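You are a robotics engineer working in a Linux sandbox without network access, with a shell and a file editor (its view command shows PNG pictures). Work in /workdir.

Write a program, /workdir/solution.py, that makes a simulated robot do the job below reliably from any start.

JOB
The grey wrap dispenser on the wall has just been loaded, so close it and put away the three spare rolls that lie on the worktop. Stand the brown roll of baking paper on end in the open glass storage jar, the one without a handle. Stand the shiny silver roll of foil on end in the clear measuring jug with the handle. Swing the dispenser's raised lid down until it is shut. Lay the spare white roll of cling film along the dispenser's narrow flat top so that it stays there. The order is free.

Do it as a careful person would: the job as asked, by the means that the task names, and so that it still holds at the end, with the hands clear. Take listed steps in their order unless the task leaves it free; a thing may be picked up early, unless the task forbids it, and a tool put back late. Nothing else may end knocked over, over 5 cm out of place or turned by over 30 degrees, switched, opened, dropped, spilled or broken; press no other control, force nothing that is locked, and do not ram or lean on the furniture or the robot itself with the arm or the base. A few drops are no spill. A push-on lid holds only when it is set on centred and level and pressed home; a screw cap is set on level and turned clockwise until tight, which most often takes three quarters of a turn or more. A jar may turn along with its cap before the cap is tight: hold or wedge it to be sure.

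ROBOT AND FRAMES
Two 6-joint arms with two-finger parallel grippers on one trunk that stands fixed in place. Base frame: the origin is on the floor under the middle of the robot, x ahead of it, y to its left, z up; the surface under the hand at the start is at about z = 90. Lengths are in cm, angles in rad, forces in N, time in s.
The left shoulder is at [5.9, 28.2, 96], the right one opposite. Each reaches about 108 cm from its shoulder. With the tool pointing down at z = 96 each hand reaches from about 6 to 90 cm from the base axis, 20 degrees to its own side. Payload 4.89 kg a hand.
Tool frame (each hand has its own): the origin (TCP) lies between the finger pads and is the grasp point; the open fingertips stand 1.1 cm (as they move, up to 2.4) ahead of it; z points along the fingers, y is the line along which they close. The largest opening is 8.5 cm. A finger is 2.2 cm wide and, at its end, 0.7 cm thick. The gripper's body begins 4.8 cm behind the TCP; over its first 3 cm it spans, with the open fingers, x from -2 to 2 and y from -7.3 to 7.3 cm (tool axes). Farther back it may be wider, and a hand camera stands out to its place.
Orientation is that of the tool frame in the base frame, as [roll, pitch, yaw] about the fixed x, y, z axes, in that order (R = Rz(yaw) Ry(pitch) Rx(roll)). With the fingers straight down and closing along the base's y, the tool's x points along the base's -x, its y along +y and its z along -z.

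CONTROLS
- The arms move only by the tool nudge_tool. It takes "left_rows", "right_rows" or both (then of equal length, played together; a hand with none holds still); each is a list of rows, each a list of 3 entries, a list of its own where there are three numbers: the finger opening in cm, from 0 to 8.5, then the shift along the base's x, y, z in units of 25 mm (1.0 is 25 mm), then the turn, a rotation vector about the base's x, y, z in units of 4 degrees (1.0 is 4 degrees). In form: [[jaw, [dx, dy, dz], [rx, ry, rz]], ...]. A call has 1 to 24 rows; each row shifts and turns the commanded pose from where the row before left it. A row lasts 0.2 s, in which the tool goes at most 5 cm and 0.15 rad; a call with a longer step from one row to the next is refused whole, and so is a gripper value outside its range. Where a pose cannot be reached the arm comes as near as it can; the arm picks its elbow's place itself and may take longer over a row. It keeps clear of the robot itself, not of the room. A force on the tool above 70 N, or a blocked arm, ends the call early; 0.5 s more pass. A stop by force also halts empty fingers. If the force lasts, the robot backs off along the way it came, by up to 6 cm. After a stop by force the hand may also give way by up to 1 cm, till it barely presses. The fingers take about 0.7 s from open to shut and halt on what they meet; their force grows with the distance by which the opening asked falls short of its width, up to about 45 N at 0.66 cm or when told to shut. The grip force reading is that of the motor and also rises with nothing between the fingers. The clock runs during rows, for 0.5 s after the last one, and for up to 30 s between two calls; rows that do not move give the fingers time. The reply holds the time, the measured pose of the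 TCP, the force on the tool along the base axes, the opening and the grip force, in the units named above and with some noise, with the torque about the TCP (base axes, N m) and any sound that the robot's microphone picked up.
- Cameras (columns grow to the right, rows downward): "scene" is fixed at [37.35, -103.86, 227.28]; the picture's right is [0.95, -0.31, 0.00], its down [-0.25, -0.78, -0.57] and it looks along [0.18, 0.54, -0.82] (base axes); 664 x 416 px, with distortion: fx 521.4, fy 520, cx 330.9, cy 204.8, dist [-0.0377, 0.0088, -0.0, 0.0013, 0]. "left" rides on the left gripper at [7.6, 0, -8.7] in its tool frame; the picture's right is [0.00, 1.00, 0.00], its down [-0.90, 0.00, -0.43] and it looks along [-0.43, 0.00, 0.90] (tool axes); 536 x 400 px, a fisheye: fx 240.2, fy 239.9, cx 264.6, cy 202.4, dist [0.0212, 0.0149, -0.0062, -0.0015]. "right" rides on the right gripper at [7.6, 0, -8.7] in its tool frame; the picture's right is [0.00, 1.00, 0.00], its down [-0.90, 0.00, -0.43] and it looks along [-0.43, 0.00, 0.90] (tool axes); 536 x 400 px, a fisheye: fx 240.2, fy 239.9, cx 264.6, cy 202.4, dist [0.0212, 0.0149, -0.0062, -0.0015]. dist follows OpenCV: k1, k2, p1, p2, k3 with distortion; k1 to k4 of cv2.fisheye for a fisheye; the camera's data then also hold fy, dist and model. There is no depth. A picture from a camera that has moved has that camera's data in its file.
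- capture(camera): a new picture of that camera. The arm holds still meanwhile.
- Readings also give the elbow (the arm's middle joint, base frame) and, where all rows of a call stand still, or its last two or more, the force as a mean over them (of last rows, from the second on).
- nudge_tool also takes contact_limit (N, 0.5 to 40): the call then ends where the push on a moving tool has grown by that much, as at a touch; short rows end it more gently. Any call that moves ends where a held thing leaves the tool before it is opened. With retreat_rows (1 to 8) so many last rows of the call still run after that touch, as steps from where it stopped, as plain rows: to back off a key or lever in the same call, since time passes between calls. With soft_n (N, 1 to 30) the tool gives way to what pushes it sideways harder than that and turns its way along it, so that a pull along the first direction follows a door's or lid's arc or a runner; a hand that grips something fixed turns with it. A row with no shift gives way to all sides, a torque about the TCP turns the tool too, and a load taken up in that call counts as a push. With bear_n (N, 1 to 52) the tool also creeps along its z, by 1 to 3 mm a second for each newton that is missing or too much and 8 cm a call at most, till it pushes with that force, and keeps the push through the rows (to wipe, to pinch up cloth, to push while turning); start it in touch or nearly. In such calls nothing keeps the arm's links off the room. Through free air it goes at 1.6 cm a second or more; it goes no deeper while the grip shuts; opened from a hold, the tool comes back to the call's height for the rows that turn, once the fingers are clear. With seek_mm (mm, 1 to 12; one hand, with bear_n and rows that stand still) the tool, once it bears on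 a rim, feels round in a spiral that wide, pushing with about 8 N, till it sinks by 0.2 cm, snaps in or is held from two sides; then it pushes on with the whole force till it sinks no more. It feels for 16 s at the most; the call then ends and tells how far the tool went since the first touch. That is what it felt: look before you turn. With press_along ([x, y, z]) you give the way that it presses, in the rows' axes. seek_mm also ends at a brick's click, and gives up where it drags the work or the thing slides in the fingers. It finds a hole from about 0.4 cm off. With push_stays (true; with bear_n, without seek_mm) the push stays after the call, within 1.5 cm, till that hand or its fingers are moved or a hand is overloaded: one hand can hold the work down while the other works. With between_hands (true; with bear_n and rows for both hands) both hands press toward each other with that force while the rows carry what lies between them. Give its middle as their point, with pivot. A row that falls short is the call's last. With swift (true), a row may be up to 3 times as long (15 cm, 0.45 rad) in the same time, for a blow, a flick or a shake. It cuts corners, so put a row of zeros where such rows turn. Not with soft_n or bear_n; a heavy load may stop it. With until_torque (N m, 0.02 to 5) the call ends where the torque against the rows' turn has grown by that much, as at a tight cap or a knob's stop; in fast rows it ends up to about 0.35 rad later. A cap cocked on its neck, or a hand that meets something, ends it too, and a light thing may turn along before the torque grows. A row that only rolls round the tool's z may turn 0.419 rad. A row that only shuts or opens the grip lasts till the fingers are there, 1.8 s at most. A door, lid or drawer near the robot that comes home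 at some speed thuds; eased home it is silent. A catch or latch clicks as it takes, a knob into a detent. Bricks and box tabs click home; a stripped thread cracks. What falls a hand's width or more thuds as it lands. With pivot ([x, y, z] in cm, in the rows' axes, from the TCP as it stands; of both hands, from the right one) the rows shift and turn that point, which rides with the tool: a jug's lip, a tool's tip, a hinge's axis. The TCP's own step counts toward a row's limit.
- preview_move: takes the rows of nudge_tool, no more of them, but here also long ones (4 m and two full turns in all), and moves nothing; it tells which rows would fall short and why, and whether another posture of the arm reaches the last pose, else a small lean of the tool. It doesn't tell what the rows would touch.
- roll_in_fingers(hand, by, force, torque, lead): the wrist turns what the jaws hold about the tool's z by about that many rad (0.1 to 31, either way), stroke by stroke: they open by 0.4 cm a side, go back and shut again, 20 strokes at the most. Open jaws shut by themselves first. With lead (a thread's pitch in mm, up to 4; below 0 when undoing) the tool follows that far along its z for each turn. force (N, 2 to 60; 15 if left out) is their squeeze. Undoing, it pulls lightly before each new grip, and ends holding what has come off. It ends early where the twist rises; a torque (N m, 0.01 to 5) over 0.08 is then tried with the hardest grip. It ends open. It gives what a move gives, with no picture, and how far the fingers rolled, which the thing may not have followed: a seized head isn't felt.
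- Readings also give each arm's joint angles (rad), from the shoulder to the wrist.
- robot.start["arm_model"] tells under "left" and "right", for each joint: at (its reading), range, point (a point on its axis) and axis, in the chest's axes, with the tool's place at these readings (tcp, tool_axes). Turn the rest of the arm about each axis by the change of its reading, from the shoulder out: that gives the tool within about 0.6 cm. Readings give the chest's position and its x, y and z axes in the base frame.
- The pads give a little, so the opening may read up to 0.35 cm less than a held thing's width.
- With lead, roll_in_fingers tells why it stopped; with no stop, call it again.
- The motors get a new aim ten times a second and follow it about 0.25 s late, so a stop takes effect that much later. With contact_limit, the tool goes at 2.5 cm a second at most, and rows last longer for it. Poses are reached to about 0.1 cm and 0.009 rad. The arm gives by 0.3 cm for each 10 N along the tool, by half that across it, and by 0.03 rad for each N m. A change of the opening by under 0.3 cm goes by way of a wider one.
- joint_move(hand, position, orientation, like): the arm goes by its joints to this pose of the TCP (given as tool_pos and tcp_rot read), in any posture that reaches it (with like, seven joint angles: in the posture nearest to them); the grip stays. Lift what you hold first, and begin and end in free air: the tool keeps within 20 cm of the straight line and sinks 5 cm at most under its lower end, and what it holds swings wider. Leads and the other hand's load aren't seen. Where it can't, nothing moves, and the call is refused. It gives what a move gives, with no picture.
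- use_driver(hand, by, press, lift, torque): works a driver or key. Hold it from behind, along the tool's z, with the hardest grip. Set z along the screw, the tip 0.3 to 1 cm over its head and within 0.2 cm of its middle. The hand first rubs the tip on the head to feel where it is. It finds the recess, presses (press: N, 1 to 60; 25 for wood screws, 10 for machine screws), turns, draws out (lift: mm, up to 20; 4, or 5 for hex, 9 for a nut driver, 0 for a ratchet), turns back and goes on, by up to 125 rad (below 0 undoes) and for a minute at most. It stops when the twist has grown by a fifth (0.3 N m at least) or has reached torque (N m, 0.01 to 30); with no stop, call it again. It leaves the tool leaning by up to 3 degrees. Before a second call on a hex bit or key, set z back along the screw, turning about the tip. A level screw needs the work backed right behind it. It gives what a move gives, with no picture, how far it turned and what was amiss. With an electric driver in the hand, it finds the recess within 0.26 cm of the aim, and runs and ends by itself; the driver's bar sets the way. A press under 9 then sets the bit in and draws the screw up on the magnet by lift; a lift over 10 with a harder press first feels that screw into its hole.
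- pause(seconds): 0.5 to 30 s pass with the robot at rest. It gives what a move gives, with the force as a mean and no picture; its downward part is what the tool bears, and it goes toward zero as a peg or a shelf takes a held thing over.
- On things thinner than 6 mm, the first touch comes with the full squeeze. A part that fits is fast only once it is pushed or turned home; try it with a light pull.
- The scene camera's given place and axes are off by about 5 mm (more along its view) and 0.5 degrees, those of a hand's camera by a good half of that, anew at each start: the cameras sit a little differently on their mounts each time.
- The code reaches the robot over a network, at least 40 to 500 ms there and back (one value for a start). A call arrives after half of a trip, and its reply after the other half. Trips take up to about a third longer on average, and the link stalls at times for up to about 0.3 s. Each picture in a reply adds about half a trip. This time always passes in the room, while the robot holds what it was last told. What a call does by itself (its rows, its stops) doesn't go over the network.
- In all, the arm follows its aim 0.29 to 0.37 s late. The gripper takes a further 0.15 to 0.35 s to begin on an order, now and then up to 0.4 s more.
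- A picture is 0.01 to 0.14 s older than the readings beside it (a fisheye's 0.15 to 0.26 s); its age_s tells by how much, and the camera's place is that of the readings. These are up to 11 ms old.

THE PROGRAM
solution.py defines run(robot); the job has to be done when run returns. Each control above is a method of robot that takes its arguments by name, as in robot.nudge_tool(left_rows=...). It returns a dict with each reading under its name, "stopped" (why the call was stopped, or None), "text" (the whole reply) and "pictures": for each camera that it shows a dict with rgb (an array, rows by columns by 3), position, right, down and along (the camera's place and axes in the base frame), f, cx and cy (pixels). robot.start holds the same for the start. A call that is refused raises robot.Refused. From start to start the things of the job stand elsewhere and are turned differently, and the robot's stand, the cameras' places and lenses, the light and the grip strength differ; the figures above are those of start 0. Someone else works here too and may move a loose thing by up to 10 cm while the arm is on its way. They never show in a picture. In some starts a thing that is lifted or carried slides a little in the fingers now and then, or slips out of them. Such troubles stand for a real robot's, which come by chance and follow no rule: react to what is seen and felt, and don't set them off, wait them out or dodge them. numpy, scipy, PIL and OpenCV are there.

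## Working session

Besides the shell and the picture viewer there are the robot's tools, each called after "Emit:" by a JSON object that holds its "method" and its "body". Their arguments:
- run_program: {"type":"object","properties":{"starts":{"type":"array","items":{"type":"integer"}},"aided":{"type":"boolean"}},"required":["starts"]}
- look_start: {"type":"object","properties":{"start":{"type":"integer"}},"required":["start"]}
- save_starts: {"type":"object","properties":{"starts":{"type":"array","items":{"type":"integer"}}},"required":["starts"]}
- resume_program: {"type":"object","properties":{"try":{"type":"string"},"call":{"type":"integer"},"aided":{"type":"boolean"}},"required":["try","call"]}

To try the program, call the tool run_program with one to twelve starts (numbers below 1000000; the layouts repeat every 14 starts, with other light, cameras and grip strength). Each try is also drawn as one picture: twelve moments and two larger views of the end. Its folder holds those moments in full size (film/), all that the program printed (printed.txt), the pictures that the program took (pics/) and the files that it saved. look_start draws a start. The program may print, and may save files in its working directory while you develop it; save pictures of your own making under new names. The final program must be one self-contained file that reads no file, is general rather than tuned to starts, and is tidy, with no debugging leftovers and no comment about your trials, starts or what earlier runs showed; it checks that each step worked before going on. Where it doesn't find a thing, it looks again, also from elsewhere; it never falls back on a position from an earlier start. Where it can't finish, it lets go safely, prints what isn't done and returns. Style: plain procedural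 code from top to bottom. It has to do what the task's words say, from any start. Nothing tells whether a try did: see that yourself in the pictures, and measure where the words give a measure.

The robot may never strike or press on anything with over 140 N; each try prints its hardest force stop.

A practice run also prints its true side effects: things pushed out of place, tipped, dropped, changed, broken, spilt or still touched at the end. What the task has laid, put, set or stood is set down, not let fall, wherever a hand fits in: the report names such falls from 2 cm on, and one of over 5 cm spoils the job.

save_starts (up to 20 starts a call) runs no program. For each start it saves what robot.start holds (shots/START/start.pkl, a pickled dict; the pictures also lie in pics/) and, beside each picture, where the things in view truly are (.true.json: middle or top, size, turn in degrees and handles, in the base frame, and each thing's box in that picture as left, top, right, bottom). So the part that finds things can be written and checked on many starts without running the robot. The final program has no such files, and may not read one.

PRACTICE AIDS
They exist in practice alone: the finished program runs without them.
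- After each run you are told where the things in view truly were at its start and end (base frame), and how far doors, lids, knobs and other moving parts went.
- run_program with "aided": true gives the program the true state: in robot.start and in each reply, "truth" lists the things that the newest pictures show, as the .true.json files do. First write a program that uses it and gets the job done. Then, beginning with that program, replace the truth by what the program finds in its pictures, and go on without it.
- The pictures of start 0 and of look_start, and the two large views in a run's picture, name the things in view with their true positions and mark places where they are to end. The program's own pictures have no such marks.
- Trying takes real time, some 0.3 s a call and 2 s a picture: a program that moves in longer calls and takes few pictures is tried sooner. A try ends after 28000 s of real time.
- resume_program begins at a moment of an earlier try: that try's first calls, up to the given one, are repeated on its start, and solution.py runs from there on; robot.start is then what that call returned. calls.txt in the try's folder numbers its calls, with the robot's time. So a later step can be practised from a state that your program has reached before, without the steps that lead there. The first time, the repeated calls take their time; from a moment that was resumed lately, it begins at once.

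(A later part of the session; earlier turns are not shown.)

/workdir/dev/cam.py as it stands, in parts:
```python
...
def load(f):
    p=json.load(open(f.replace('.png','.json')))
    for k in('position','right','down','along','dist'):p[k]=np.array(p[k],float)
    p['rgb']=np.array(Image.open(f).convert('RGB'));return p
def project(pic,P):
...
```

Emit:
{"method": "run_program", "body": {"starts": [8,9,10,12,13,14], "aided": true}}

```text
start 8: the program ran to its end; ended at 190 s after 98 calls; force stops 0; side effects: none; picture: runs/014_start8/film.png
truly, at the start (base frame, cm): new baking paper roll middle [41.0, 43.0, 91.7], turned -176.0 degrees; glass storage jar middle [43.9, 53.0, 98.2], turned 175.0 degrees; new kitchen foil roll middle [45.0, 22.0, 91.7], turned -178.0 degrees; measuring jug middle [36.7, 5.0, 97.2], turned 149.0 degrees; dispenser lid middle [83.2, 35.8, 130.3], turned to 101.7 degrees (shut 0.0, open 102.0); new cling film roll middle [61.0, 33.0, 91.7], turned 0.0 degrees; dispenser top top [91.9, 35.8, 132.0], turned -90.0 degrees; mug middle [68.5, -32.0, 94.7], turned 10.0 degrees; tomato middle [63.0, -16.0, 93.1], turned -90.0 degrees; side plate middle [62.0, -17.0, 91.0], turned -70.0 degrees; kitchen scale middle [61.0, -48.0, 90.9], turned -93.0 degrees; kitchen scale tare button middle [52.1, -53.0, 91.9], slid to -0.0 (shut 0.0, open 0.2)
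truly, at the end (base frame, cm): new baking paper roll middle [43.9, 53.1, 105.3], turned 122.0 degrees; glass storage jar middle [43.9, 53.0, 98.2], turned 175.0 degrees; new kitchen foil roll middle [38.1, 4.1, 105.2], turned -155.0 degrees; measuring jug middle [36.7, 5.0, 97.2], turned 149.0 degrees; dispenser lid middle [89.1, 35.8, 122.2], turned to -0.0 degrees (shut 0.0, open 102.0); new cling film roll middle [92.8, 35.9, 133.7], turned 89.0 degrees; dispenser top top [91.9, 35.8, 132.0], turned -90.0 degrees
truly, parts that move: dispenser lid turns from 0 (shut) to 102 (open) degrees: 101.7 at the start, 0 to 101.7 on the way, -0 at the end; kitchen scale tare button slides from 0 (shut) to 2 (open) mm: -0 at the start, -0 to -0 on the way, -0 at the end; lunch box catch turns from 0 (shut) to 90 (open) degrees: 0 at the start, 0 to 0 on the way, 0 at the end; lunch box lid turns from 0 (shut) to 105 (open) degrees: -0 at the start, -0 to -0 on the way, -0 at the end; foil flap turns from 0 (shut) to 60 (open) degrees: -0 at the start, -0 to -0 on the way, -0 at the end; film clip's sprung half turns from -6 (shut) to 28 (open) degrees: -2.4 at the start, -2.4 to -2.4 on the way, -2.4 at the end; film clip's sprung half turns from -6 (shut) to 28 (open) degrees: -2.4 at the start, -2.4 to -2.4 on the way, -2.4 at the end; top right kitchen unit drawer slides from 0 (shut) to 575 (open) mm: 0 at the start, 0 to 0 on the way, 0 at the end
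lid stopped in row 11 -6.26
gripped t=57.4 left [61.1 33.1 92.6] w=3.37 F=28.1 inhand err [ 0.1  0.  -0.1] tilt 90
lifted t=60.8 left [ 61.1  33.  113.5] w=3.37 F=27.5 inhand err [ 0.1  0.  -0. ] tilt 90
laying [1.  0.  0.7] [-0.    0.    0.98]
before t=65.0 left [ 80.5  35.9 137. ] w=3.37 F=27.6 inhand err [ 0.1 -0.  -0. ] tilt 90
wall t=72.2 left [ 92.1  35.8 136.3] w=3.37 F=27.5 inhand err [ 0.1  0.  -0.1] tilt 90 stopped in row 22 [-1.29 -0.02  0.2 ]
top t=75.6 left [ 91.9  35.8 135.3] w=3.37 F=27.1 inhand err [ 0.   0.  -0.1] tilt 90 stopped in row 10 [-1.5   0.05 -0.8 ]
open t=78.3 left [ 91.9  35.8 135.6] w=4.21 F=0.1
drawn t=88.8 left [ 88.3  35.8 135.6] w=4.21 F=0.1
laid t=94.3 left [ 60.1  35.7 146. ] w=8.52 F=0.0
gripped t=105.4 left [47.  22.1 92.7] w=3.49 F=9.3 inhand err [ 0. -0. -0.] tilt 90
lifted t=108.7 left [ 47.   22.  113.8] w=3.49 F=8.7 inhand err [ 0.  0. -0.] tilt 90
over t=116.6 left [ 38.9   4.8 125. ] w=3.49 F=8.5 inhand err [ 0.4 -0.   0.2] tilt 180
floor t=128.3 left [ 38.8   4.7 107.8] w=3.49 F=8.3 inhand err [0.4 0.  0.3] tilt 179 stopped in row 14 [-0.01 -0.06  0.28]
stood t=136.1 left [ 45.2   8.3 121.9] w=8.51 F=0.0
gripped t=153.9 left [36.6 42.6 92.9] w=3.58 F=16.9 inhand err [-0.1  0.1 -0. ] tilt 90
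lifted t=157.3 left [ 36.4  42.7 113.8] w=3.58 F=17.3 inhand err [-0.1  0.  -0. ] tilt 90
over t=163.5 left [ 44.6  51.9 129.6] w=3.54 F=17.1 inhand err [ 0.  -0.   0.1] tilt 1
floor t=176.5 left [ 44.6  51.9 109.9] w=3.54 F=16.7 inhand err [ 0.1 -0.   0.1] tilt 1 stopped in row 17 [ 0.08 -0.09 -0.23]
stood t=184.2 left [ 50.   42.6 118. ] w=8.52 F=0.1

start 9: the program ran to its end; ended at 189 s after 97 calls; force stops 0; side effects: none; picture: runs/014_start9/film.png
truly, at the start (base frame, cm): new baking paper roll middle [46.0, 48.0, 91.7], turned -176.0 degrees; glass storage jar middle [49.7, 69.7, 98.2], turned -45.0 degrees; new kitchen foil roll middle [50.0, 27.0, 91.7], turned -178.0 degrees; measuring jug middle [40.6, 12.2, 97.2], turned -108.0 degrees; dispenser lid middle [88.2, 40.8, 130.3], turned to 101.7 degrees (shut 0.0, open 102.0); new cling film roll middle [66.0, 38.0, 91.7], turned 0.0 degrees; dispenser top top [96.9, 40.8, 132.0], turned -90.0 degrees; mug middle [73.5, -27.0, 94.7], turned 10.0 degrees; kitchen scale tare button middle [57.1, -48.0, 91.9], slid to -0.0 (shut 0.0, open 0.2); kitchen scale middle [66.0, -43.0, 90.9], turned -93.0 degrees; tomato middle [68.0, -11.0, 93.1], turned -90.0 degrees; side plate middle [67.0, -12.0, 91.0], turned -70.0 degrees
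truly, at the end (base frame, cm): new baking paper roll middle [49.8, 69.5, 105.3], turned 141.0 degrees; glass storage jar middle [49.7, 69.7, 98.2], turned -46.0 degrees; new kitchen foil roll middle [40.8, 13.5, 105.2], turned -155.0 degrees; measuring jug middle [40.6, 12.2, 97.2], turned -108.0 degrees; dispenser lid middle [94.1, 40.8, 122.2], turned to -0.0 degrees (shut 0.0, open 102.0); new cling film roll middle [98.3, 40.8, 133.8], turned 0.0 degrees; dispenser top top [96.9, 40.8, 132.0], turned -90.0 degrees
truly, parts that move: dispenser lid turns from 0 (shut) to 102 (open) degrees: 101.7 at the start, -0 to 101.7 on the way, -0 at the end; kitchen scale tare button slides from 0 (shut) to 2 (open) mm: -0 at the start, -0 to -0 on the way, -0 at the end; foil flap turns from 0 (shut) to 60 (open) degrees: -0 at the start, -0 to -0 on the way, -0 at the end; film clip's sprung half turns from -6 (shut) to 28 (open) degrees: -2.4 at the start, -2.4 to -2.4 on the way, -2.4 at the end; film clip's sprung half turns from -6 (shut) to 28 (open) degrees: -2.4 at the start, -2.4 to -2.4 on the way, -2.4 at the end; film clip's sprung half turns from -6 (shut) to 28 (open) degrees: -2.4 at the start, -2.4 to -2.4 on the way, -2.4 at the end; top right kitchen unit drawer slides from 0 (shut) to 575 (open) mm: 0 at the start, 0 to 0 on the way, 0 at the end; second right kitchen unit drawer slides from 0 (shut) to 575 (open) mm: 0 at the start, 0 to 0 on the way, 0 at the end
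lid stopped in row 11 -6.26
gripped t=59.7 left [66.  38.  92.7] w=3.36 F=42.9 inhand err [-0.  -0.   0.1] tilt 90
lifted t=63.0 left [ 66.   38.  113.8] w=3.36 F=42.9 inhand err [0. 0. 0.] tilt 90
laying [1.  0.  0.7] [-0.    0.    0.98]
before t=67.2 left [ 85.3  41.  137.2] w=3.36 F=42.6 inhand err [-0.  -0.   0.1] tilt 90
wall t=74.5 left [ 97.1  40.8 136.4] w=3.36 F=42.7 inhand err [ 0.  -0.   0.1] tilt 90 stopped in row 22 [-1.28 -0.01  0.31]
top t=78.2 left [ 96.8  40.8 135.2] w=3.36 F=42.3 inhand err [-0.  0.  0.] tilt 90 stopped in row 11 [-1.54 -0.05 -0.82]
open t=80.9 left [ 96.9  40.8 135.6] w=4.17 F=0.0
drawn t=91.4 left [ 93.4  40.8 135.6] w=4.17 F=0.0
laid t=96.9 left [ 65.   40.8 146. ] w=8.52 F=0.1
gripped t=108.1 left [52.  27.1 92.8] w=3.44 F=13.2 inhand err [-0. -0.  0.] tilt 90
lifted t=111.5 left [ 52.   27.1 113.7] w=3.44 F=8.2 inhand err [-0.1 -0.   0.2] tilt 90
over t=119.4 left [ 42.   14.2 124.8] w=3.44 F=8.0 inhand err [-0.1  0.   0.2] tilt 180
floor t=132.0 left [ 41.9  14.2 107.2] w=3.44 F=8.5 inhand err [-0.1  0.   0.1] tilt 180 stopped in row 18 [-0.06  0.16 -0.29]
stood t=140.3 left [ 48.2  17.6 121.4] w=8.54 F=0.1
gripped t=152.8 left [50.6 48.2 92.7] w=3.61 F=29.9 inhand err [0.1 0.  0. ] tilt 90
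lifted t=156.1 left [ 50.5  48.3 113.7] w=3.61 F=29.2 inhand err [0.1 0.  0. ] tilt 90
over t=163.6 left [ 50.4  68.8 129.8] w=3.61 F=28.8 inhand err [0.3 0.  0.1] tilt 180
floor t=176.5 left [ 50.6  68.8 110.1] w=3.55 F=28.2 inhand err [0.3 0.1 0.1] tilt 180 stopped in row 15 [ 0.13 -0.14  0.01]
stood t=184.6 left [ 55.7  63.7 124.2] w=8.53 F=0.0

start 10: the program ran to its end; ended at 190 s after 98 calls; force stops 0; side effects: none; picture: runs/014_start10/film.png
truly, at the start (base frame, cm): new baking paper roll middle [41.0, 59.4, 91.7], turned -131.0 degrees; glass storage jar middle [17.5, 85.6, 98.2], turned 134.0 degrees; new kitchen foil roll middle [58.7, 47.4, 91.7], turned -133.0 degrees; measuring jug middle [66.5, 19.4, 97.2], turned -24.0 degrees; dispenser lid middle [76.0, 84.1, 130.3], turned to 101.7 degrees (shut 0.0, open 102.0); new cling film roll middle [62.2, 66.5, 91.7], turned 45.0 degrees; dispenser top top [82.1, 90.3, 132.0], turned -45.0 degrees
truly, at the end (base frame, cm): new baking paper roll middle [16.0, 85.6, 105.3], turned 178.0 degrees; glass storage jar middle [17.5, 85.6, 98.2], turned 134.0 degrees; new kitchen foil roll middle [65.0, 19.5, 105.2], turned -124.0 degrees; measuring jug middle [66.5, 19.4, 97.2], turned -24.0 degrees; dispenser lid middle [80.2, 88.3, 122.2], turned to -0.0 degrees (shut 0.0, open 102.0); new cling film roll middle [83.1, 91.2, 133.8], turned -135.0 degrees; dispenser top top [82.1, 90.3, 132.0], turned -45.0 degrees
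truly, parts that move: dispenser lid turns from 0 (shut) to 102 (open) degrees: 101.7 at the start, 0 to 101.7 on the way, -0 at the end; foil flap turns from 0 (shut) to 60 (open) degrees: -0 at the start, -0 to -0 on the way, -0 at the end; film clip's sprung half turns from -6 (shut) to 28 (open) degrees: -2.4 at the start, -2.4 to -2.4 on the way, -2.4 at the end; film clip's sprung half turns from -6 (shut) to 28 (open) degrees: -2.4 at the start, -2.4 to -2.4 on the way, -2.4 at the end; top right kitchen unit drawer slides from 0 (shut) to 575 (open) mm: 0 at the start, 0 to 0 on the way, 0 at the end; film clip's sprung half turns from -6 (shut) to 28 (open) degrees: -2.4 at the start, -2.4 to -2.4 on the way, -2.4 at the end; second right kitchen unit drawer slides from 0 (shut) to 575 (open) mm: 0 at the start, 0 to 0 on the way, 0 at the end; lunch box catch turns from 0 (shut) to 90 (open) degrees: 0 at the start, 0 to 0 on the way, 0 at the end
lid stopped in row 11 -6.24
gripped t=61.4 left [62.2 66.5 92.6] w=3.41 F=24.7 inhand err [ 0.  -0.  -0.1] tilt 90
lifted t=64.7 left [ 62.2  66.6 113.7] w=3.41 F=24.8 inhand err [ 0.1 -0.  -0.1] tilt 90
laying [-1.   0.   0.7] [-0.    0.    0.98]
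before t=68.8 left [ 73.9  82.1 137.1] w=3.37 F=23.8 inhand err [-0.   0.  -0.2] tilt 90
wall t=75.7 left [ 82.2  90.4 136.3] w=3.37 F=24.4 inhand err [ 0.   0.  -0.2] tilt 90 stopped in row 21 [-0.91 -0.95  0.25]
top t=79.2 left [ 82.   90.2 135.2] w=3.37 F=24.5 inhand err [ 0.1 -0.  -0.2] tilt 90 stopped in row 10 [-1.14 -1.12 -0.81]
open t=82.1 left [ 82.   90.2 135.6] w=4.17 F=0.1
drawn t=92.5 left [ 79.4  87.7 135.6] w=4.21 F=0.0
laid t=97.8 left [ 59.5  67.5 146.1] w=8.54 F=0.0
gripped t=108.5 left [59.9 48.7 92.8] w=3.49 F=6.7 inhand err [-0.2 -0.  -0.1] tilt 90
lifted t=111.9 left [ 60.   48.8 113.8] w=3.49 F=6.1 inhand err [-0.3  0.  -0. ] tilt 90
over t=120.0 left [ 65.6  20.8 125.1] w=3.49 F=5.9 inhand err [-0.3  0.   0.1] tilt 179
floor t=132.5 left [ 65.6  20.7 107. ] w=3.49 F=6.7 inhand err [-0.4  0.  -0.1] tilt 179 stopped in row 19 [-0.17 -0.16 -0.52]
stood t=140.4 left [ 69.1  27.1 121.3] w=8.53 F=0.0
gripped t=153.6 left [44.  62.8 92.8] w=3.62 F=14.9 inhand err [0.  0.  0.1] tilt 90
lifted t=157.0 left [ 43.9  62.7 113.8] w=3.62 F=14.9 inhand err [-0.2  0.   0.3] tilt 95
over t=164.4 left [ 18.6  85.7 129.5] w=3.62 F=15.2 inhand err [-0.2  0.   0.3] tilt 175
floor t=177.4 left [ 18.6  85.6 110. ] w=3.62 F=14.8 inhand err [-0.2  0.   0.3] tilt 175 stopped in row 17 [ 0.02  0.01 -0.13]
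stood t=184.9 left [ 25.9  85.4 124.1] w=8.5 F=0.0

start 12: the program ran to its end; ended at 200 s after 97 calls; force stops 0; side effects: none; picture: runs/014_start12/film.png
truly, at the start (base frame, cm): new baking paper roll middle [46.0, 48.0, 91.7], turned -176.0 degrees; glass storage jar middle [41.8, 74.5, 98.2], turned -11.0 degrees; new kitchen foil roll middle [50.0, 27.0, 91.7], turned -178.0 degrees; measuring jug middle [36.8, -5.7, 97.2], turned 36.0 degrees; dispenser lid middle [88.2, 40.8, 130.3], turned to 101.7 degrees (shut 0.0, open 102.0); new cling film roll middle [66.0, 38.0, 91.7], turned 0.0 degrees; dispenser top top [96.9, 40.8, 132.0], turned -90.0 degrees; mug middle [73.5, -27.0, 94.7], turned 10.0 degrees; kitchen scale tare button middle [57.1, -48.0, 91.9], slid to -0.0 (shut 0.0, open 0.2); kitchen scale middle [66.0, -43.0, 90.9], turned -93.0 degrees; tomato middle [68.0, -11.0, 93.1], turned -90.0 degrees; side plate middle [67.0, -12.0, 91.0], turned -70.0 degrees
truly, at the end (base frame, cm): new baking paper roll middle [42.0, 74.4, 105.3], turned 150.0 degrees; glass storage jar middle [41.8, 74.5, 98.2], turned -11.0 degrees; new kitchen foil roll middle [35.7, -6.6, 105.2], turned -150.0 degrees; measuring jug middle [36.8, -5.7, 97.2], turned 36.0 degrees; dispenser lid middle [94.1, 40.8, 122.2], turned to -0.0 degrees (shut 0.0, open 102.0); new cling film roll middle [97.9, 40.8, 133.7], turned 153.0 degrees; dispenser top top [96.9, 40.8, 132.0], turned -90.0 degrees
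truly, parts that move: dispenser lid turns from 0 (shut) to 102 (open) degrees: 101.7 at the start, 0 to 101.7 on the way, -0 at the end; kitchen scale tare button slides from 0 (shut) to 2 (open) mm: -0 at the start, -0 to -0 on the way, -0 at the end; foil flap turns from 0 (shut) to 60 (open) degrees: -0 at the start, -0 to -0 on the way, -0 at the end; film clip's sprung half turns from -6 (shut) to 28 (open) degrees: -2.4 at the start, -2.4 to -2.4 on the way, -2.4 at the end; film clip's sprung half turns from -6 (shut) to 28 (open) degrees: -2.4 at the start, -2.4 to -2.4 on the way, -2.4 at the end; film clip's sprung half turns from -6 (shut) to 28 (open) degrees: -2.4 at the start, -2.4 to -2.4 on the way, -2.4 at the end; lunch box catch turns from 0 (shut) to 90 (open) degrees: 0 at the start, 0 to 0 on the way, 0 at the end
lid stopped in row 11 -6.26
gripped t=64.8 left [66.  38.  92.7] w=3.38 F=34.1 inhand err [0. 0. 0.] tilt 90
lifted t=68.2 left [ 65.9  37.9 113.8] w=3.38 F=33.7 inhand err [-0. -0.  0.] tilt 90
laying [1.  0.  0.7] [-0.    0.    0.98]
before t=72.6 left [ 85.4  40.7 137. ] w=3.38 F=33.4 inhand err [ 0.  0. -0.] tilt 90
wall t=80.2 left [ 97.1  40.7 136.3] w=3.38 F=32.8 inhand err [-0. -0.  0.] tilt 90 stopped in row 22 [-1.3  -0.08  0.2 ]
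top t=83.9 left [ 96.8  40.8 135.2] w=3.38 F=33.7 inhand err [ 0. -0. -0.] tilt 90 stopped in row 10 [-1.56 -0.03 -0.81]
open t=86.7 left [ 96.9  40.8 135.6] w=4.22 F=0.1
drawn t=97.4 left [ 93.4  40.8 135.6] w=4.22 F=0.1
laid t=103.1 left [ 65.2  40.7 146. ] w=8.5 F=0.1
gripped t=114.5 left [52.1 27.1 92.8] w=3.49 F=11.5 inhand err [ 0.  -0.   0.1] tilt 90
lifted t=117.9 left [ 52.1  27.1 113.8] w=3.49 F=11.0 inhand err [ 0.1 -0.   0. ] tilt 90
over t=126.2 left [ 36.8  -5.9 124.8] w=3.49 F=11.6 inhand err [0.  0.  0.1] tilt 180
floor t=139.3 left [ 36.6  -5.9 107.3] w=3.49 F=11.0 inhand err [0.  0.  0.1] tilt 180 stopped in row 18 [ 0.08  0.08 -0.22]
stood t=147.9 left [ 42.8  -2.1 121.3] w=8.53 F=0.1
gripped t=161.3 left [50.5 48.3 92.6] w=3.61 F=21.5 inhand err [ 0.1  0.  -0.1] tilt 90
lifted t=164.8 left [ 50.5  48.2 113.6] w=3.61 F=21.6 inhand err [ 0.2  0.  -0.1] tilt 90
over t=172.7 left [ 42.6  73.6 129.7] w=3.61 F=21.5 inhand err [ 0.2 -0.  -0.1] tilt 180
floor t=186.5 left [ 42.6  74.  109.8] w=3.61 F=21.2 inhand err [ 0.1  0.  -0.1] tilt 180 stopped in row 17 [-0.06 -0.03 -0.28]
stood t=194.8 left [ 49.1  70.3 123.9] w=8.52 F=0.0

start 13: the program ran to its end; ended at 198 s after 87 calls; force stops 0; side effects: none; picture: runs/014_start13/film.png
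truly, at the start (base frame, cm): new baking paper roll middle [51.0, -27.0, 91.7], turned -176.0 degrees; glass storage jar middle [51.6, 9.9, 98.2], turned -128.0 degrees; new kitchen foil roll middle [55.0, -48.0, 91.7], turned -178.0 degrees; measuring jug middle [47.1, -79.6, 97.2], turned 143.0 degrees; dispenser lid middle [93.2, -34.3, 130.3], turned to 101.7 degrees (shut 0.0, open 102.0); new cling film roll middle [71.0, -37.0, 91.7], turned 0.0 degrees; dispenser top top [101.9, -34.3, 132.0], turned -90.0 degrees; lid middle [69.0, 15.0, 95.9], turned -84.0 degrees; food box middle [69.0, 15.0, 93.0], turned -84.0 degrees; sponge middle [72.0, 41.0, 91.6]; lunch box catch middle [80.3, 18.3, 94.4], turned to 0.0 degrees (shut 0.0, open 90.0)
truly, at the end (base frame, cm): new baking paper roll middle [53.3, 11.7, 105.3], turned 31.0 degrees; glass storage jar middle [51.6, 9.9, 98.2], turned -128.0 degrees; new kitchen foil roll middle [55.2, -51.6, 91.7], turned 170.0 degrees; measuring jug middle [47.1, -79.6, 97.2], turned 143.0 degrees; dispenser lid middle [99.1, -34.3, 122.2], turned to -0.0 degrees (shut 0.0, open 102.0); new cling film roll middle [103.3, -34.4, 133.8], turned 0.0 degrees; dispenser top top [101.9, -34.3, 132.0], turned -90.0 degrees
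truly, parts that move: dispenser lid turns from 0 (shut) to 102 (open) degrees: 101.7 at the start, 0 to 101.7 on the way, -0 at the end; lunch box catch turns from 0 (shut) to 90 (open) degrees: 0 at the start, 0 to 0 on the way, 0 at the end; foil flap turns from 0 (shut) to 60 (open) degrees: -0 at the start, -0 to -0 on the way, -0 at the end; film clip's sprung half turns from -6 (shut) to 28 (open) degrees: -2.4 at the start, -2.4 to -2.4 on the way, -2.4 at the end; film clip's sprung half turns from -6 (shut) to 28 (open) degrees: -2.4 at the start, -2.4 to -2.4 on the way, -2.4 at the end; top right kitchen unit drawer slides from 0 (shut) to 575 (open) mm: 0 at the start, 0 to 0 on the way, 0 at the end; film clip's sprung half turns from -6 (shut) to 28 (open) degrees: -2.4 at the start, -2.4 to -2.4 on the way, -2.4 at the end; second right kitchen unit drawer slides from 0 (shut) to 575 (open) mm: 0 at the start, 0 to 0 on the way, 0 at the end
lid stopped in row 11 -6.26
gripped t=70.6 right [ 71.  -37.   92.6] w=3.41 F=30.9 inhand err [ 0.   0.  -0.1] tilt 90
lifted t=74.3 right [ 71.  -37.  113.6] w=3.41 F=30.2 inhand err [ 0.  -0.  -0.1] tilt 90
laying [-1.   0.   0.7] [-0.    0.    0.98]
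before t=79.3 right [ 90.4 -34.3 137. ] w=3.41 F=24.8 inhand err [ 0.1 -0.1 -0.1] tilt 90
wall t=87.9 right [102.1 -34.3 136.2] w=3.41 F=24.3 inhand err [ 0.1  0.  -0.1] tilt 90 stopped in row 22 [-1.31 -0.01  0.18]
top t=91.9 right [101.8 -34.4 135.3] w=3.38 F=24.0 inhand err [ 0.1 -0.  -0.1] tilt 90 stopped in row 9  [-1.55 -0.05 -0.79]
open t=95.2 right [101.8 -34.3 135.6] w=4.2 F=0.1
drawn t=106.8 right [ 98.3 -34.3 135.7] w=4.2 F=0.0
laid t=113.0 right [ 70.  -34.3 146. ] w=8.5 F=0.1
gripped t=126.1 right [ 57.  -47.9  92.8] w=3.49 F=9.7 inhand err [-0. -0.  0.] tilt 90
lifted t=129.8 right [ 57.  -47.9 113.7] w=3.49 F=9.7 inhand err [-0.1  0.   0.1] tilt 90
TROUBLE the right arm was stopped on its way: stopped in row 6 (right hand): the held thing left the tool; the commanded pose is now the measured one
state t=138.8 left [ 41.3  48.  139.6] w=8.52 F=0.1
state t=138.8 right [ 50.9 -73.2 126.2] w=3.31 F=5.0 inhand err [-0.2 -0.   0.4] tilt 179
gripped t=156.0 right [ 55.7 -26.5  92.7] w=3.6 F=19.5 inhand err [0.2 0.  0.2] tilt 90
lifted t=159.7 right [ 55.6 -26.6 113.7] w=3.55 F=16.8 inhand err [-0.2 -0.   0.6] tilt 96
over t=167.4 right [ 51.    9.3 129.4] w=3.46 F=14.2 inhand err [-0.3  0.   0.6] tilt 174
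floor t=182.3 right [ 51.    9.4 110.1] w=3.46 F=14.8 inhand err [-0.4  0.   0.6] tilt 174 stopped in row 15 [0.13 0.19 0.03]
stood t=192.7 right [ 45.9   4.2 124.3] w=8.52 F=0.0

start 14: the program ran to its end; ended at 191 s after 98 calls; force stops 0; side effects: none; picture: runs/014_start14/film.png
truly, at the start (base frame, cm): new baking paper roll middle [41.0, -27.0, 91.7], turned -176.0 degrees; glass storage jar middle [34.4, -8.7, 98.2], turned -93.0 degrees; new kitchen foil roll middle [45.0, -48.0, 91.7], turned -178.0 degrees; measuring jug middle [38.4, -58.7, 97.2], turned 7.0 degrees; dispenser lid middle [83.2, -34.3, 130.3], turned to 101.7 degrees (shut 0.0, open 102.0); new cling film roll middle [61.0, -37.0, 91.7], turned 0.0 degrees; dispenser top top [91.9, -34.3, 132.0], turned -90.0 degrees; lid middle [59.0, 15.0, 95.9], turned -84.0 degrees; food box middle [59.0, 15.0, 93.0], turned -84.0 degrees; sponge middle [62.0, 41.0, 91.6]; lunch box catch middle [70.3, 18.3, 94.4], turned to 0.0 degrees (shut 0.0, open 90.0); lunch box lid middle [77.7, 18.0, 96.7], turned to -0.0 degrees (shut 0.0, open 105.0); lunch box middle [78.0, 18.0, 92.1], turned -92.0 degrees; washing-up liquid middle [85.0, 43.0, 101.2], turned -85.0 degrees; bread roll middle [59.0, -3.0, 92.3]
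truly, at the end (base frame, cm): new baking paper roll middle [34.2, -8.7, 105.3], turned 135.0 degrees; glass storage jar middle [34.4, -8.7, 98.2], turned -93.0 degrees; new kitchen foil roll middle [36.9, -58.8, 105.2], turned -165.0 degrees; measuring jug middle [38.4, -58.7, 97.2], turned 7.0 degrees; dispenser lid middle [89.1, -34.3, 122.2], turned to -0.0 degrees (shut 0.0, open 102.0); new cling film roll middle [92.7, -34.4, 133.7], turned 0.0 degrees; dispenser top top [91.9, -34.3, 132.0], turned -90.0 degrees
truly, parts that move: dispenser lid turns from 0 (shut) to 102 (open) degrees: 101.7 at the start, 0 to 101.7 on the way, -0 at the end; lunch box catch turns from 0 (shut) to 90 (open) degrees: 0 at the start, 0 to 0 on the way, 0 at the end; lunch box lid turns from 0 (shut) to 105 (open) degrees: -0 at the start, -0 to -0 on the way, -0 at the end; foil flap turns from 0 (shut) to 60 (open) degrees: -0 at the start, -0 to -0 on the way, -0 at the end; film clip's sprung half turns from -6 (shut) to 28 (open) degrees: -2.4 at the start, -2.4 to -2.4 on the way, -2.4 at the end; film clip's sprung half turns from -6 (shut) to 28 (open) degrees: -2.4 at the start, -2.4 to -2.4 on the way, -2.4 at the end; top right kitchen unit drawer slides from 0 (shut) to 575 (open) mm: 0 at the start, 0 to 0 on the way, 0 at the end; film clip's sprung half turns from -6 (shut) to 28 (open) degrees: -2.4 at the start, -2.4 to -2.4 on the way, -2.4 at the end
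lid stopped in row 11 -6.25
gripped t=58.6 right [ 61.1 -37.   92.8] w=3.4 F=20.1 inhand err [ 0.1 -0.   0.1] tilt 90
lifted t=61.9 right [ 61.  -37.  113.7] w=3.4 F=19.1 inhand err [ 0.1 -0.  -0. ] tilt 90
laying [-1.   0.   0.7] [-0.    0.    0.98]
before t=66.3 right [ 80.4 -34.2 137. ] w=3.4 F=19.8 inhand err [ 0.1 -0.   0.1] tilt 90
wall t=73.5 right [ 92.1 -34.2 136.3] w=3.4 F=20.1 inhand err [ 0.1 -0.   0. ] tilt 90 stopped in row 21 [-1.32  0.07  0.28]
top t=77.0 right [ 91.8 -34.3 135.2] w=3.4 F=20.1 inhand err [ 0.  -0.   0.1] tilt 90 stopped in row 10 [-1.55  0.03 -0.81]
open t=79.5 right [ 91.8 -34.3 135.7] w=4.23 F=0.0
drawn t=90.0 right [ 88.3 -34.2 135.6] w=4.23 F=0.0
laid t=95.8 right [ 60.  -34.3 146. ] w=8.54 F=0.0
gripped t=106.9 right [ 47.  -48.   92.8] w=3.52 F=5.1 inhand err [-0.  0. -0.] tilt 90
lifted t=110.2 right [ 47.  -48.  113.7] w=3.52 F=5.3 inhand err [-0. -0.  0.] tilt 91
over t=119.1 right [ 37.9 -58.6 124.9] w=3.52 F=5.0 inhand err [-0.1  0.  -0. ] tilt 179
floor t=131.7 right [ 38.  -58.6 107.2] w=3.52 F=5.2 inhand err [-0.  0. -0.] tilt 179 stopped in row 18 [ 0.01 -0.02 -0.32]
stood t=139.9 right [ 45.  -56.7 121.3] w=8.49 F=0.2
gripped t=153.1 right [ 45.5 -26.7  92.8] w=3.6 F=15.0 inhand err [-0.1 -0.   0.1] tilt 90
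lifted t=156.4 right [ 45.5 -26.7 113.8] w=3.6 F=14.5 inhand err [-0.   0.1  0. ] tilt 90
over t=163.9 right [ 35.1  -9.4 129.4] w=3.6 F=15.0 inhand err [0. 0. 0.] tilt 179
floor t=177.1 right [ 35.1  -9.5 109.9] w=3.6 F=15.4 inhand err [-0.   0.   0.1] tilt 179 stopped in row 17 [-0.01 -0.03 -0.24]
stood t=184.9 right [ 40.3 -14.6 124. ] w=8.51 F=0.1
```

```bash
cd /workdir; ls runs/014_start13/pics/*.png | sed 's/.*\///' | tr '\n' ' '; ls runs/014_start13/film; sed -n 52,68p runs/014_start13/calls.txt; python3 - <<'E'
import pickle
R=pickle.load(open(f'runs/014_start13/records.pkl','rb'))
for i,r in enumerate(R[17:24]):
    t=r['truth']['new kitchen foil roll'];print(i+17,r['by'],r['camera'],r['now']['t'],r['now']['right_grip_width'],r['now']['right_finger_force'],t['centre'],t['tilt'],any(x['name']==t['name'] for x in r['seen']))
from PIL import Image
import numpy as np
Image.fromarray(np.hstack([R[i]['pic']['rgb'] for i in (18,20,21)])).save('/tmp/m.png')
E
```

```text
000_left.png 000_right.png 000_scene.png 002_left.png 005_right.png 006_scene.png 010_left.png 012_right.png 015_right.png 017_right.png 018_scene.png 022_right.png 024_right.png 034_right.png 036_right.png 043_right.png 046_right.png 047_scene.png 056_right.png 063_right.png 066_right.png 072_right.png 075_right.png 077_left.png 078_right.png 082_right.png 088_right.png 090_right.png 092_right.png 093_scene.png 095_right.png 099_right.png 104_right.png 106_right.png 108_scene.png 00_0s.png
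01_7s.png
02_26s.png
03_39s.png
04_65s.png
05_79s.png
06_93s.png
07_109s.png
08_136s.png
09_160s.png
10_191s.png
11_198s.png
52 120.8 s nudge_tool
53 123.8 s nudge_tool
54 126.1 s nudge_tool
55 129.8 s nudge_tool
56 130.1 s capture
57 136.1 s nudge_tool
58 136.5 s capture
59 138.8 s nudge_tool
60 139.2 s capture
61 139.8 s capture
62 142.2 s nudge_tool
63 148.5 s nudge_tool
64 148.8 s capture
65 150.7 s nudge_tool
66 153.8 s nudge_tool
67 156.0 s nudge_tool
68 159.7 s nudge_tool
17 pick_roll/stand_roll right 118.5 8.5 0.1 [55.0, -48.0, 91.7] 90 True
18 pick_roll/stand_roll right 129.8 3.49 9.7 [55.0, -47.9, 112.5] 90 True
19 stand_roll/<lambda> right 136.1 3.41 8.4 [51.8, -63.4, 123.0] 179 True
20 run/<module> left 138.8 3.31 5.0 [49.8, -73.8, 123.9] 179 True
21 run/<module> right 138.8 3.31 5.0 [49.9, -73.9, 123.8] 179 True
22 pick_roll/stand_roll right 148.5 8.53 0.0 [55.2, -51.6, 91.7] 90 True
23 pick_roll/stand_roll right 159.7 3.55 16.8 [55.2, -51.6, 91.7] 90 True
```

View /tmp/m.png

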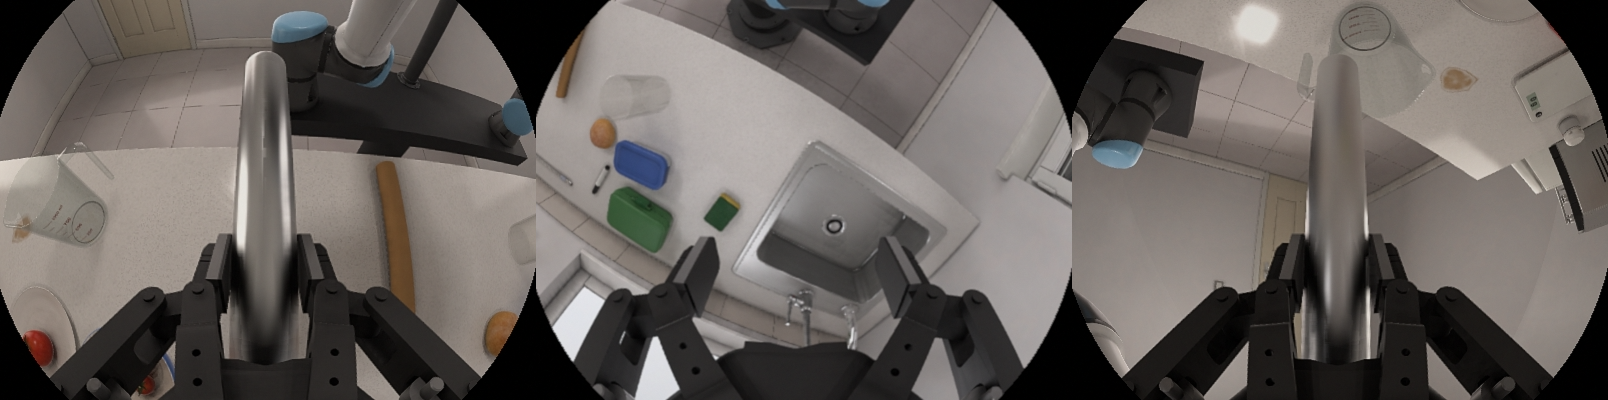

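```bash
cd /workdir; cat > dev/rec.py <<'E'
import pickle,glob,numpy as np,cv2
from PIL import Image
def runs(pat='01[34]'):
    return sorted(glob.glob(f'/workdir/runs/{pat}_start*/records.pkl'))
def load(f):
    if not f.endswith('.pkl'):f=f'/workdir/runs/{f}/records.pkl'
    return pickle.load(open(f,'rb'))
def sheet(ims,out='/tmp/m.png',cols=3,sc=1.0,labels=None):
    ims=[np.ascontiguousarray(i if i.ndim==3 else np.dstack([i]*3)) for i in ims]
    ims=[cv2.resize(np.clip(i,0,255).astype(np.uint8),None,fx=sc,fy=sc,interpolation=cv2.INTER_AREA if sc<1 else cv2.INTER_CUBIC) for i in ims]
    h=max(i.shape[0] for i in ims);w=max(i.shape[1] for i in ims)
    M=np.zeros((h*((len(ims)+cols-1)//cols),w*cols,3),np.uint8)
    for k,i in enumerate(ims):
        if labels:cv2.putText(i,str(labels[k]),(3,14),0,0.45,(255,255,0))
        M[k//cols*h:k//cols*h+i.shape[0],k%cols*w:k%cols*w+i.shape[1]]=i
    Image.fromarray(M).save(out)
E
cd dev; python3 -c "
from rec import *
R=load('013_start2');sheet([R[i]['pic']['rgb'] for i in (0,1,3,4,5,6,8,9,10)],labels=(0,1,3,4,5,6,8,9,10));print(R[0]['pic'].keys())"
```

```text
dict_keys(['position', 'right', 'down', 'along', 'f', 'cx', 'cy', 'fy', 'dist', 'model', 'age_s', 'rgb'])
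```

View /tmp/m.png

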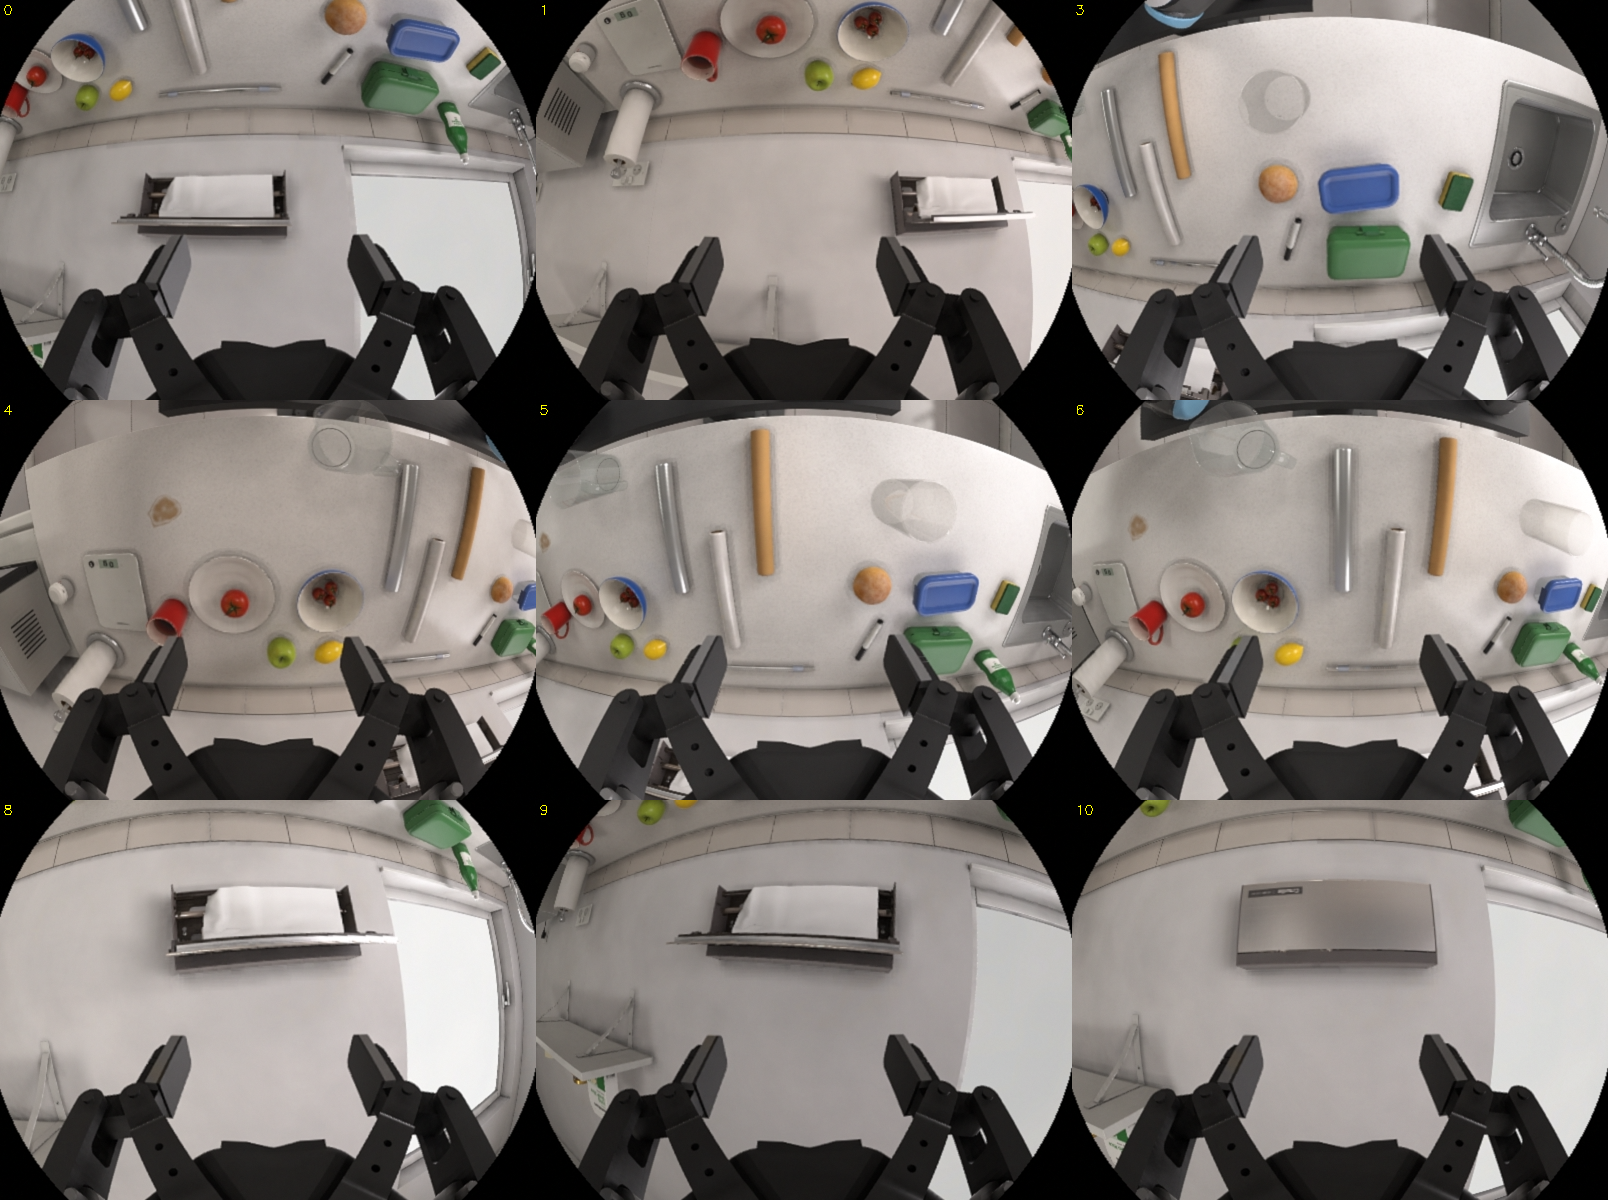

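```bash
cd /workdir/dev; cat > /tmp/t.py <<'E'
import sys;sys.path.insert(0,'/workdir/dev')
from rec import *;from cam import project
name=sys.argv[1]
ims=[];L=[]
for f in runs():
    R=load(f);t=R[-1]['truth'][name];c=np.array(t['centre'])
    best=[]
    for i in (3,4,5,6,7):
        p=R[i]['pic'];p={k:(np.array(v) if isinstance(v,list) else v) for k,v in p.items()}
        uv=project(p,c);best.append((np.linalg.norm(c-p['position']) if i<7 else 0,i,uv,p))
    best.sort(key=lambda b:b[0])
    for _,i,uv,p in best[:3]:
        im=cv2.getRectSubPix(p['rgb'],(130,130) if i<7 else (65,65),tuple(map(float,uv)))
        ims.append(cv2.resize(im,(260,260),interpolation=cv2.INTER_CUBIC));L.append(f.split('/')[-2][4:]+f' {i}')
sheet(ims[:30],cols=6,labels=L)
E
python3 /tmp/t.py "glass storage jar"
```

```text
(no output)
```

View /tmp/m.png

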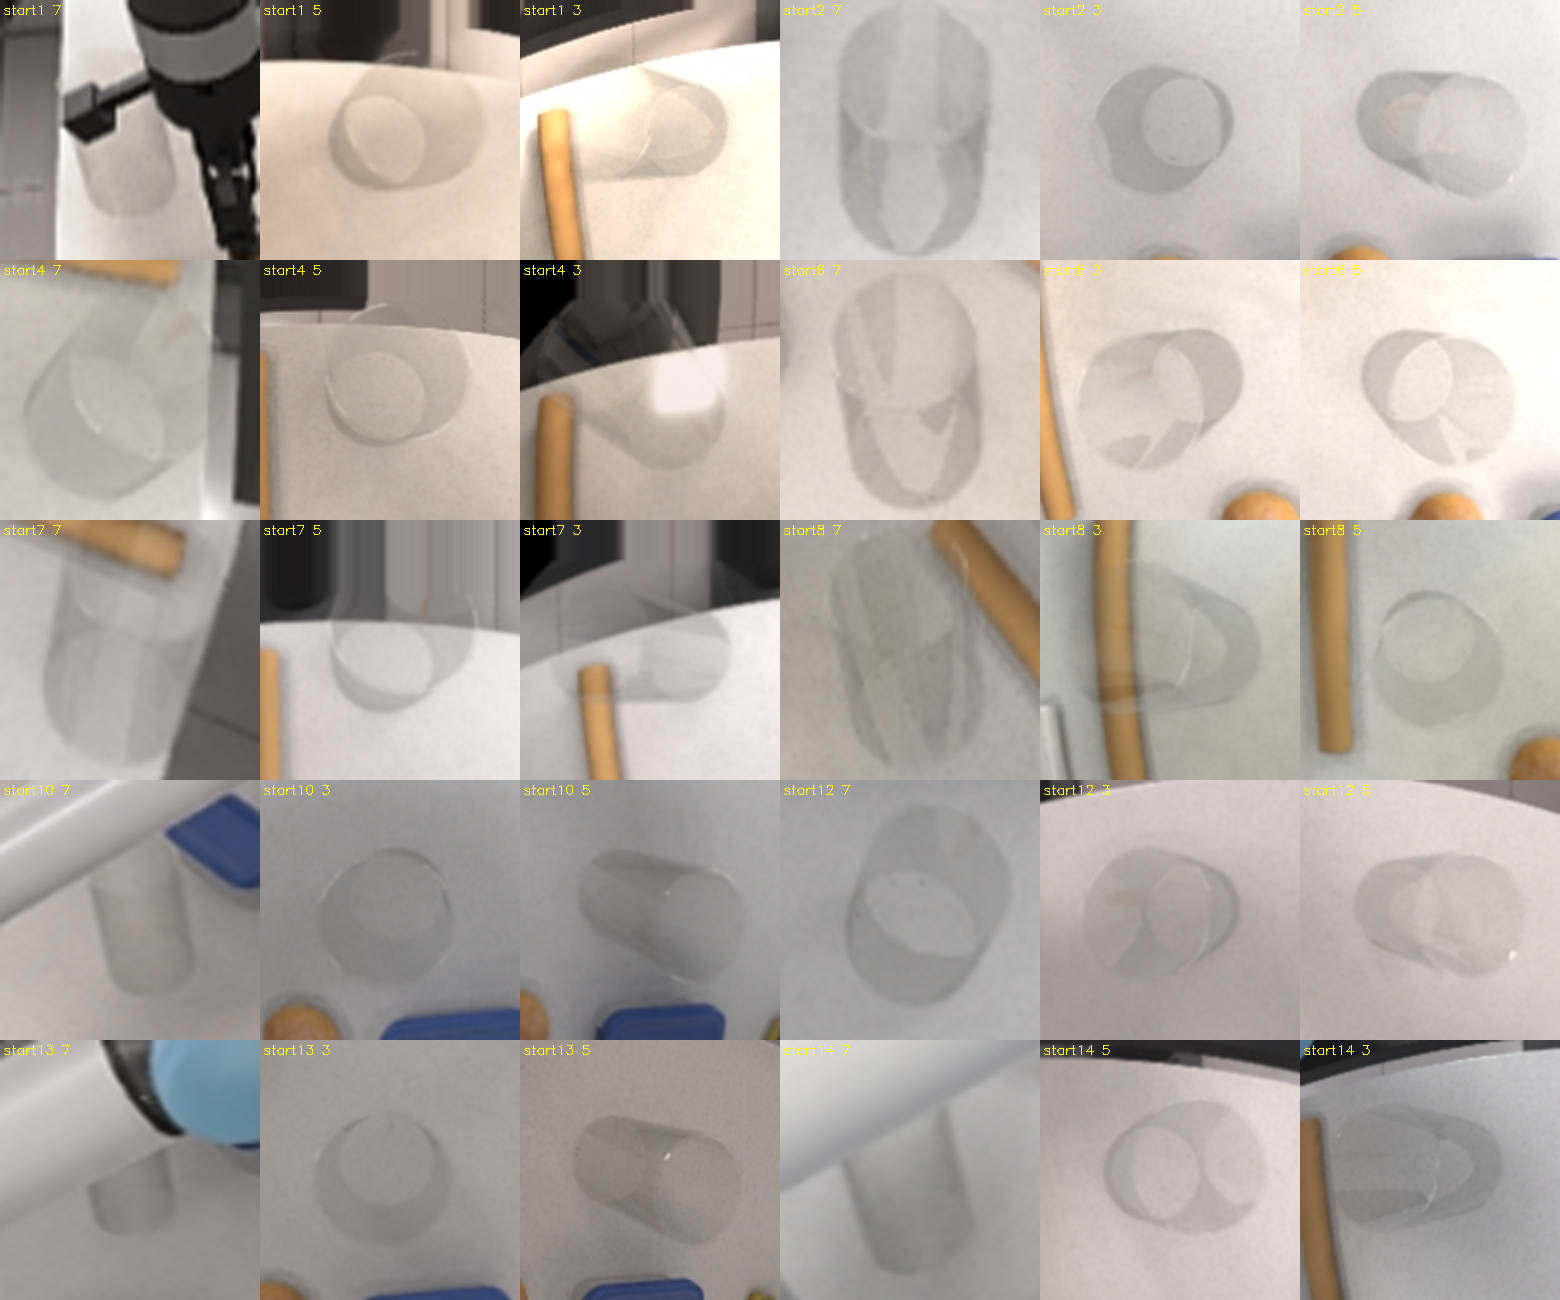

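```bash
cd /workdir/dev; sed -i 's/(130,130) if i<7 else (65,65)/(150,150) if i<7 else (90,90)/' /tmp/t.py; python3 /tmp/t.py "measuring jug"
```

```text
(no output)
```

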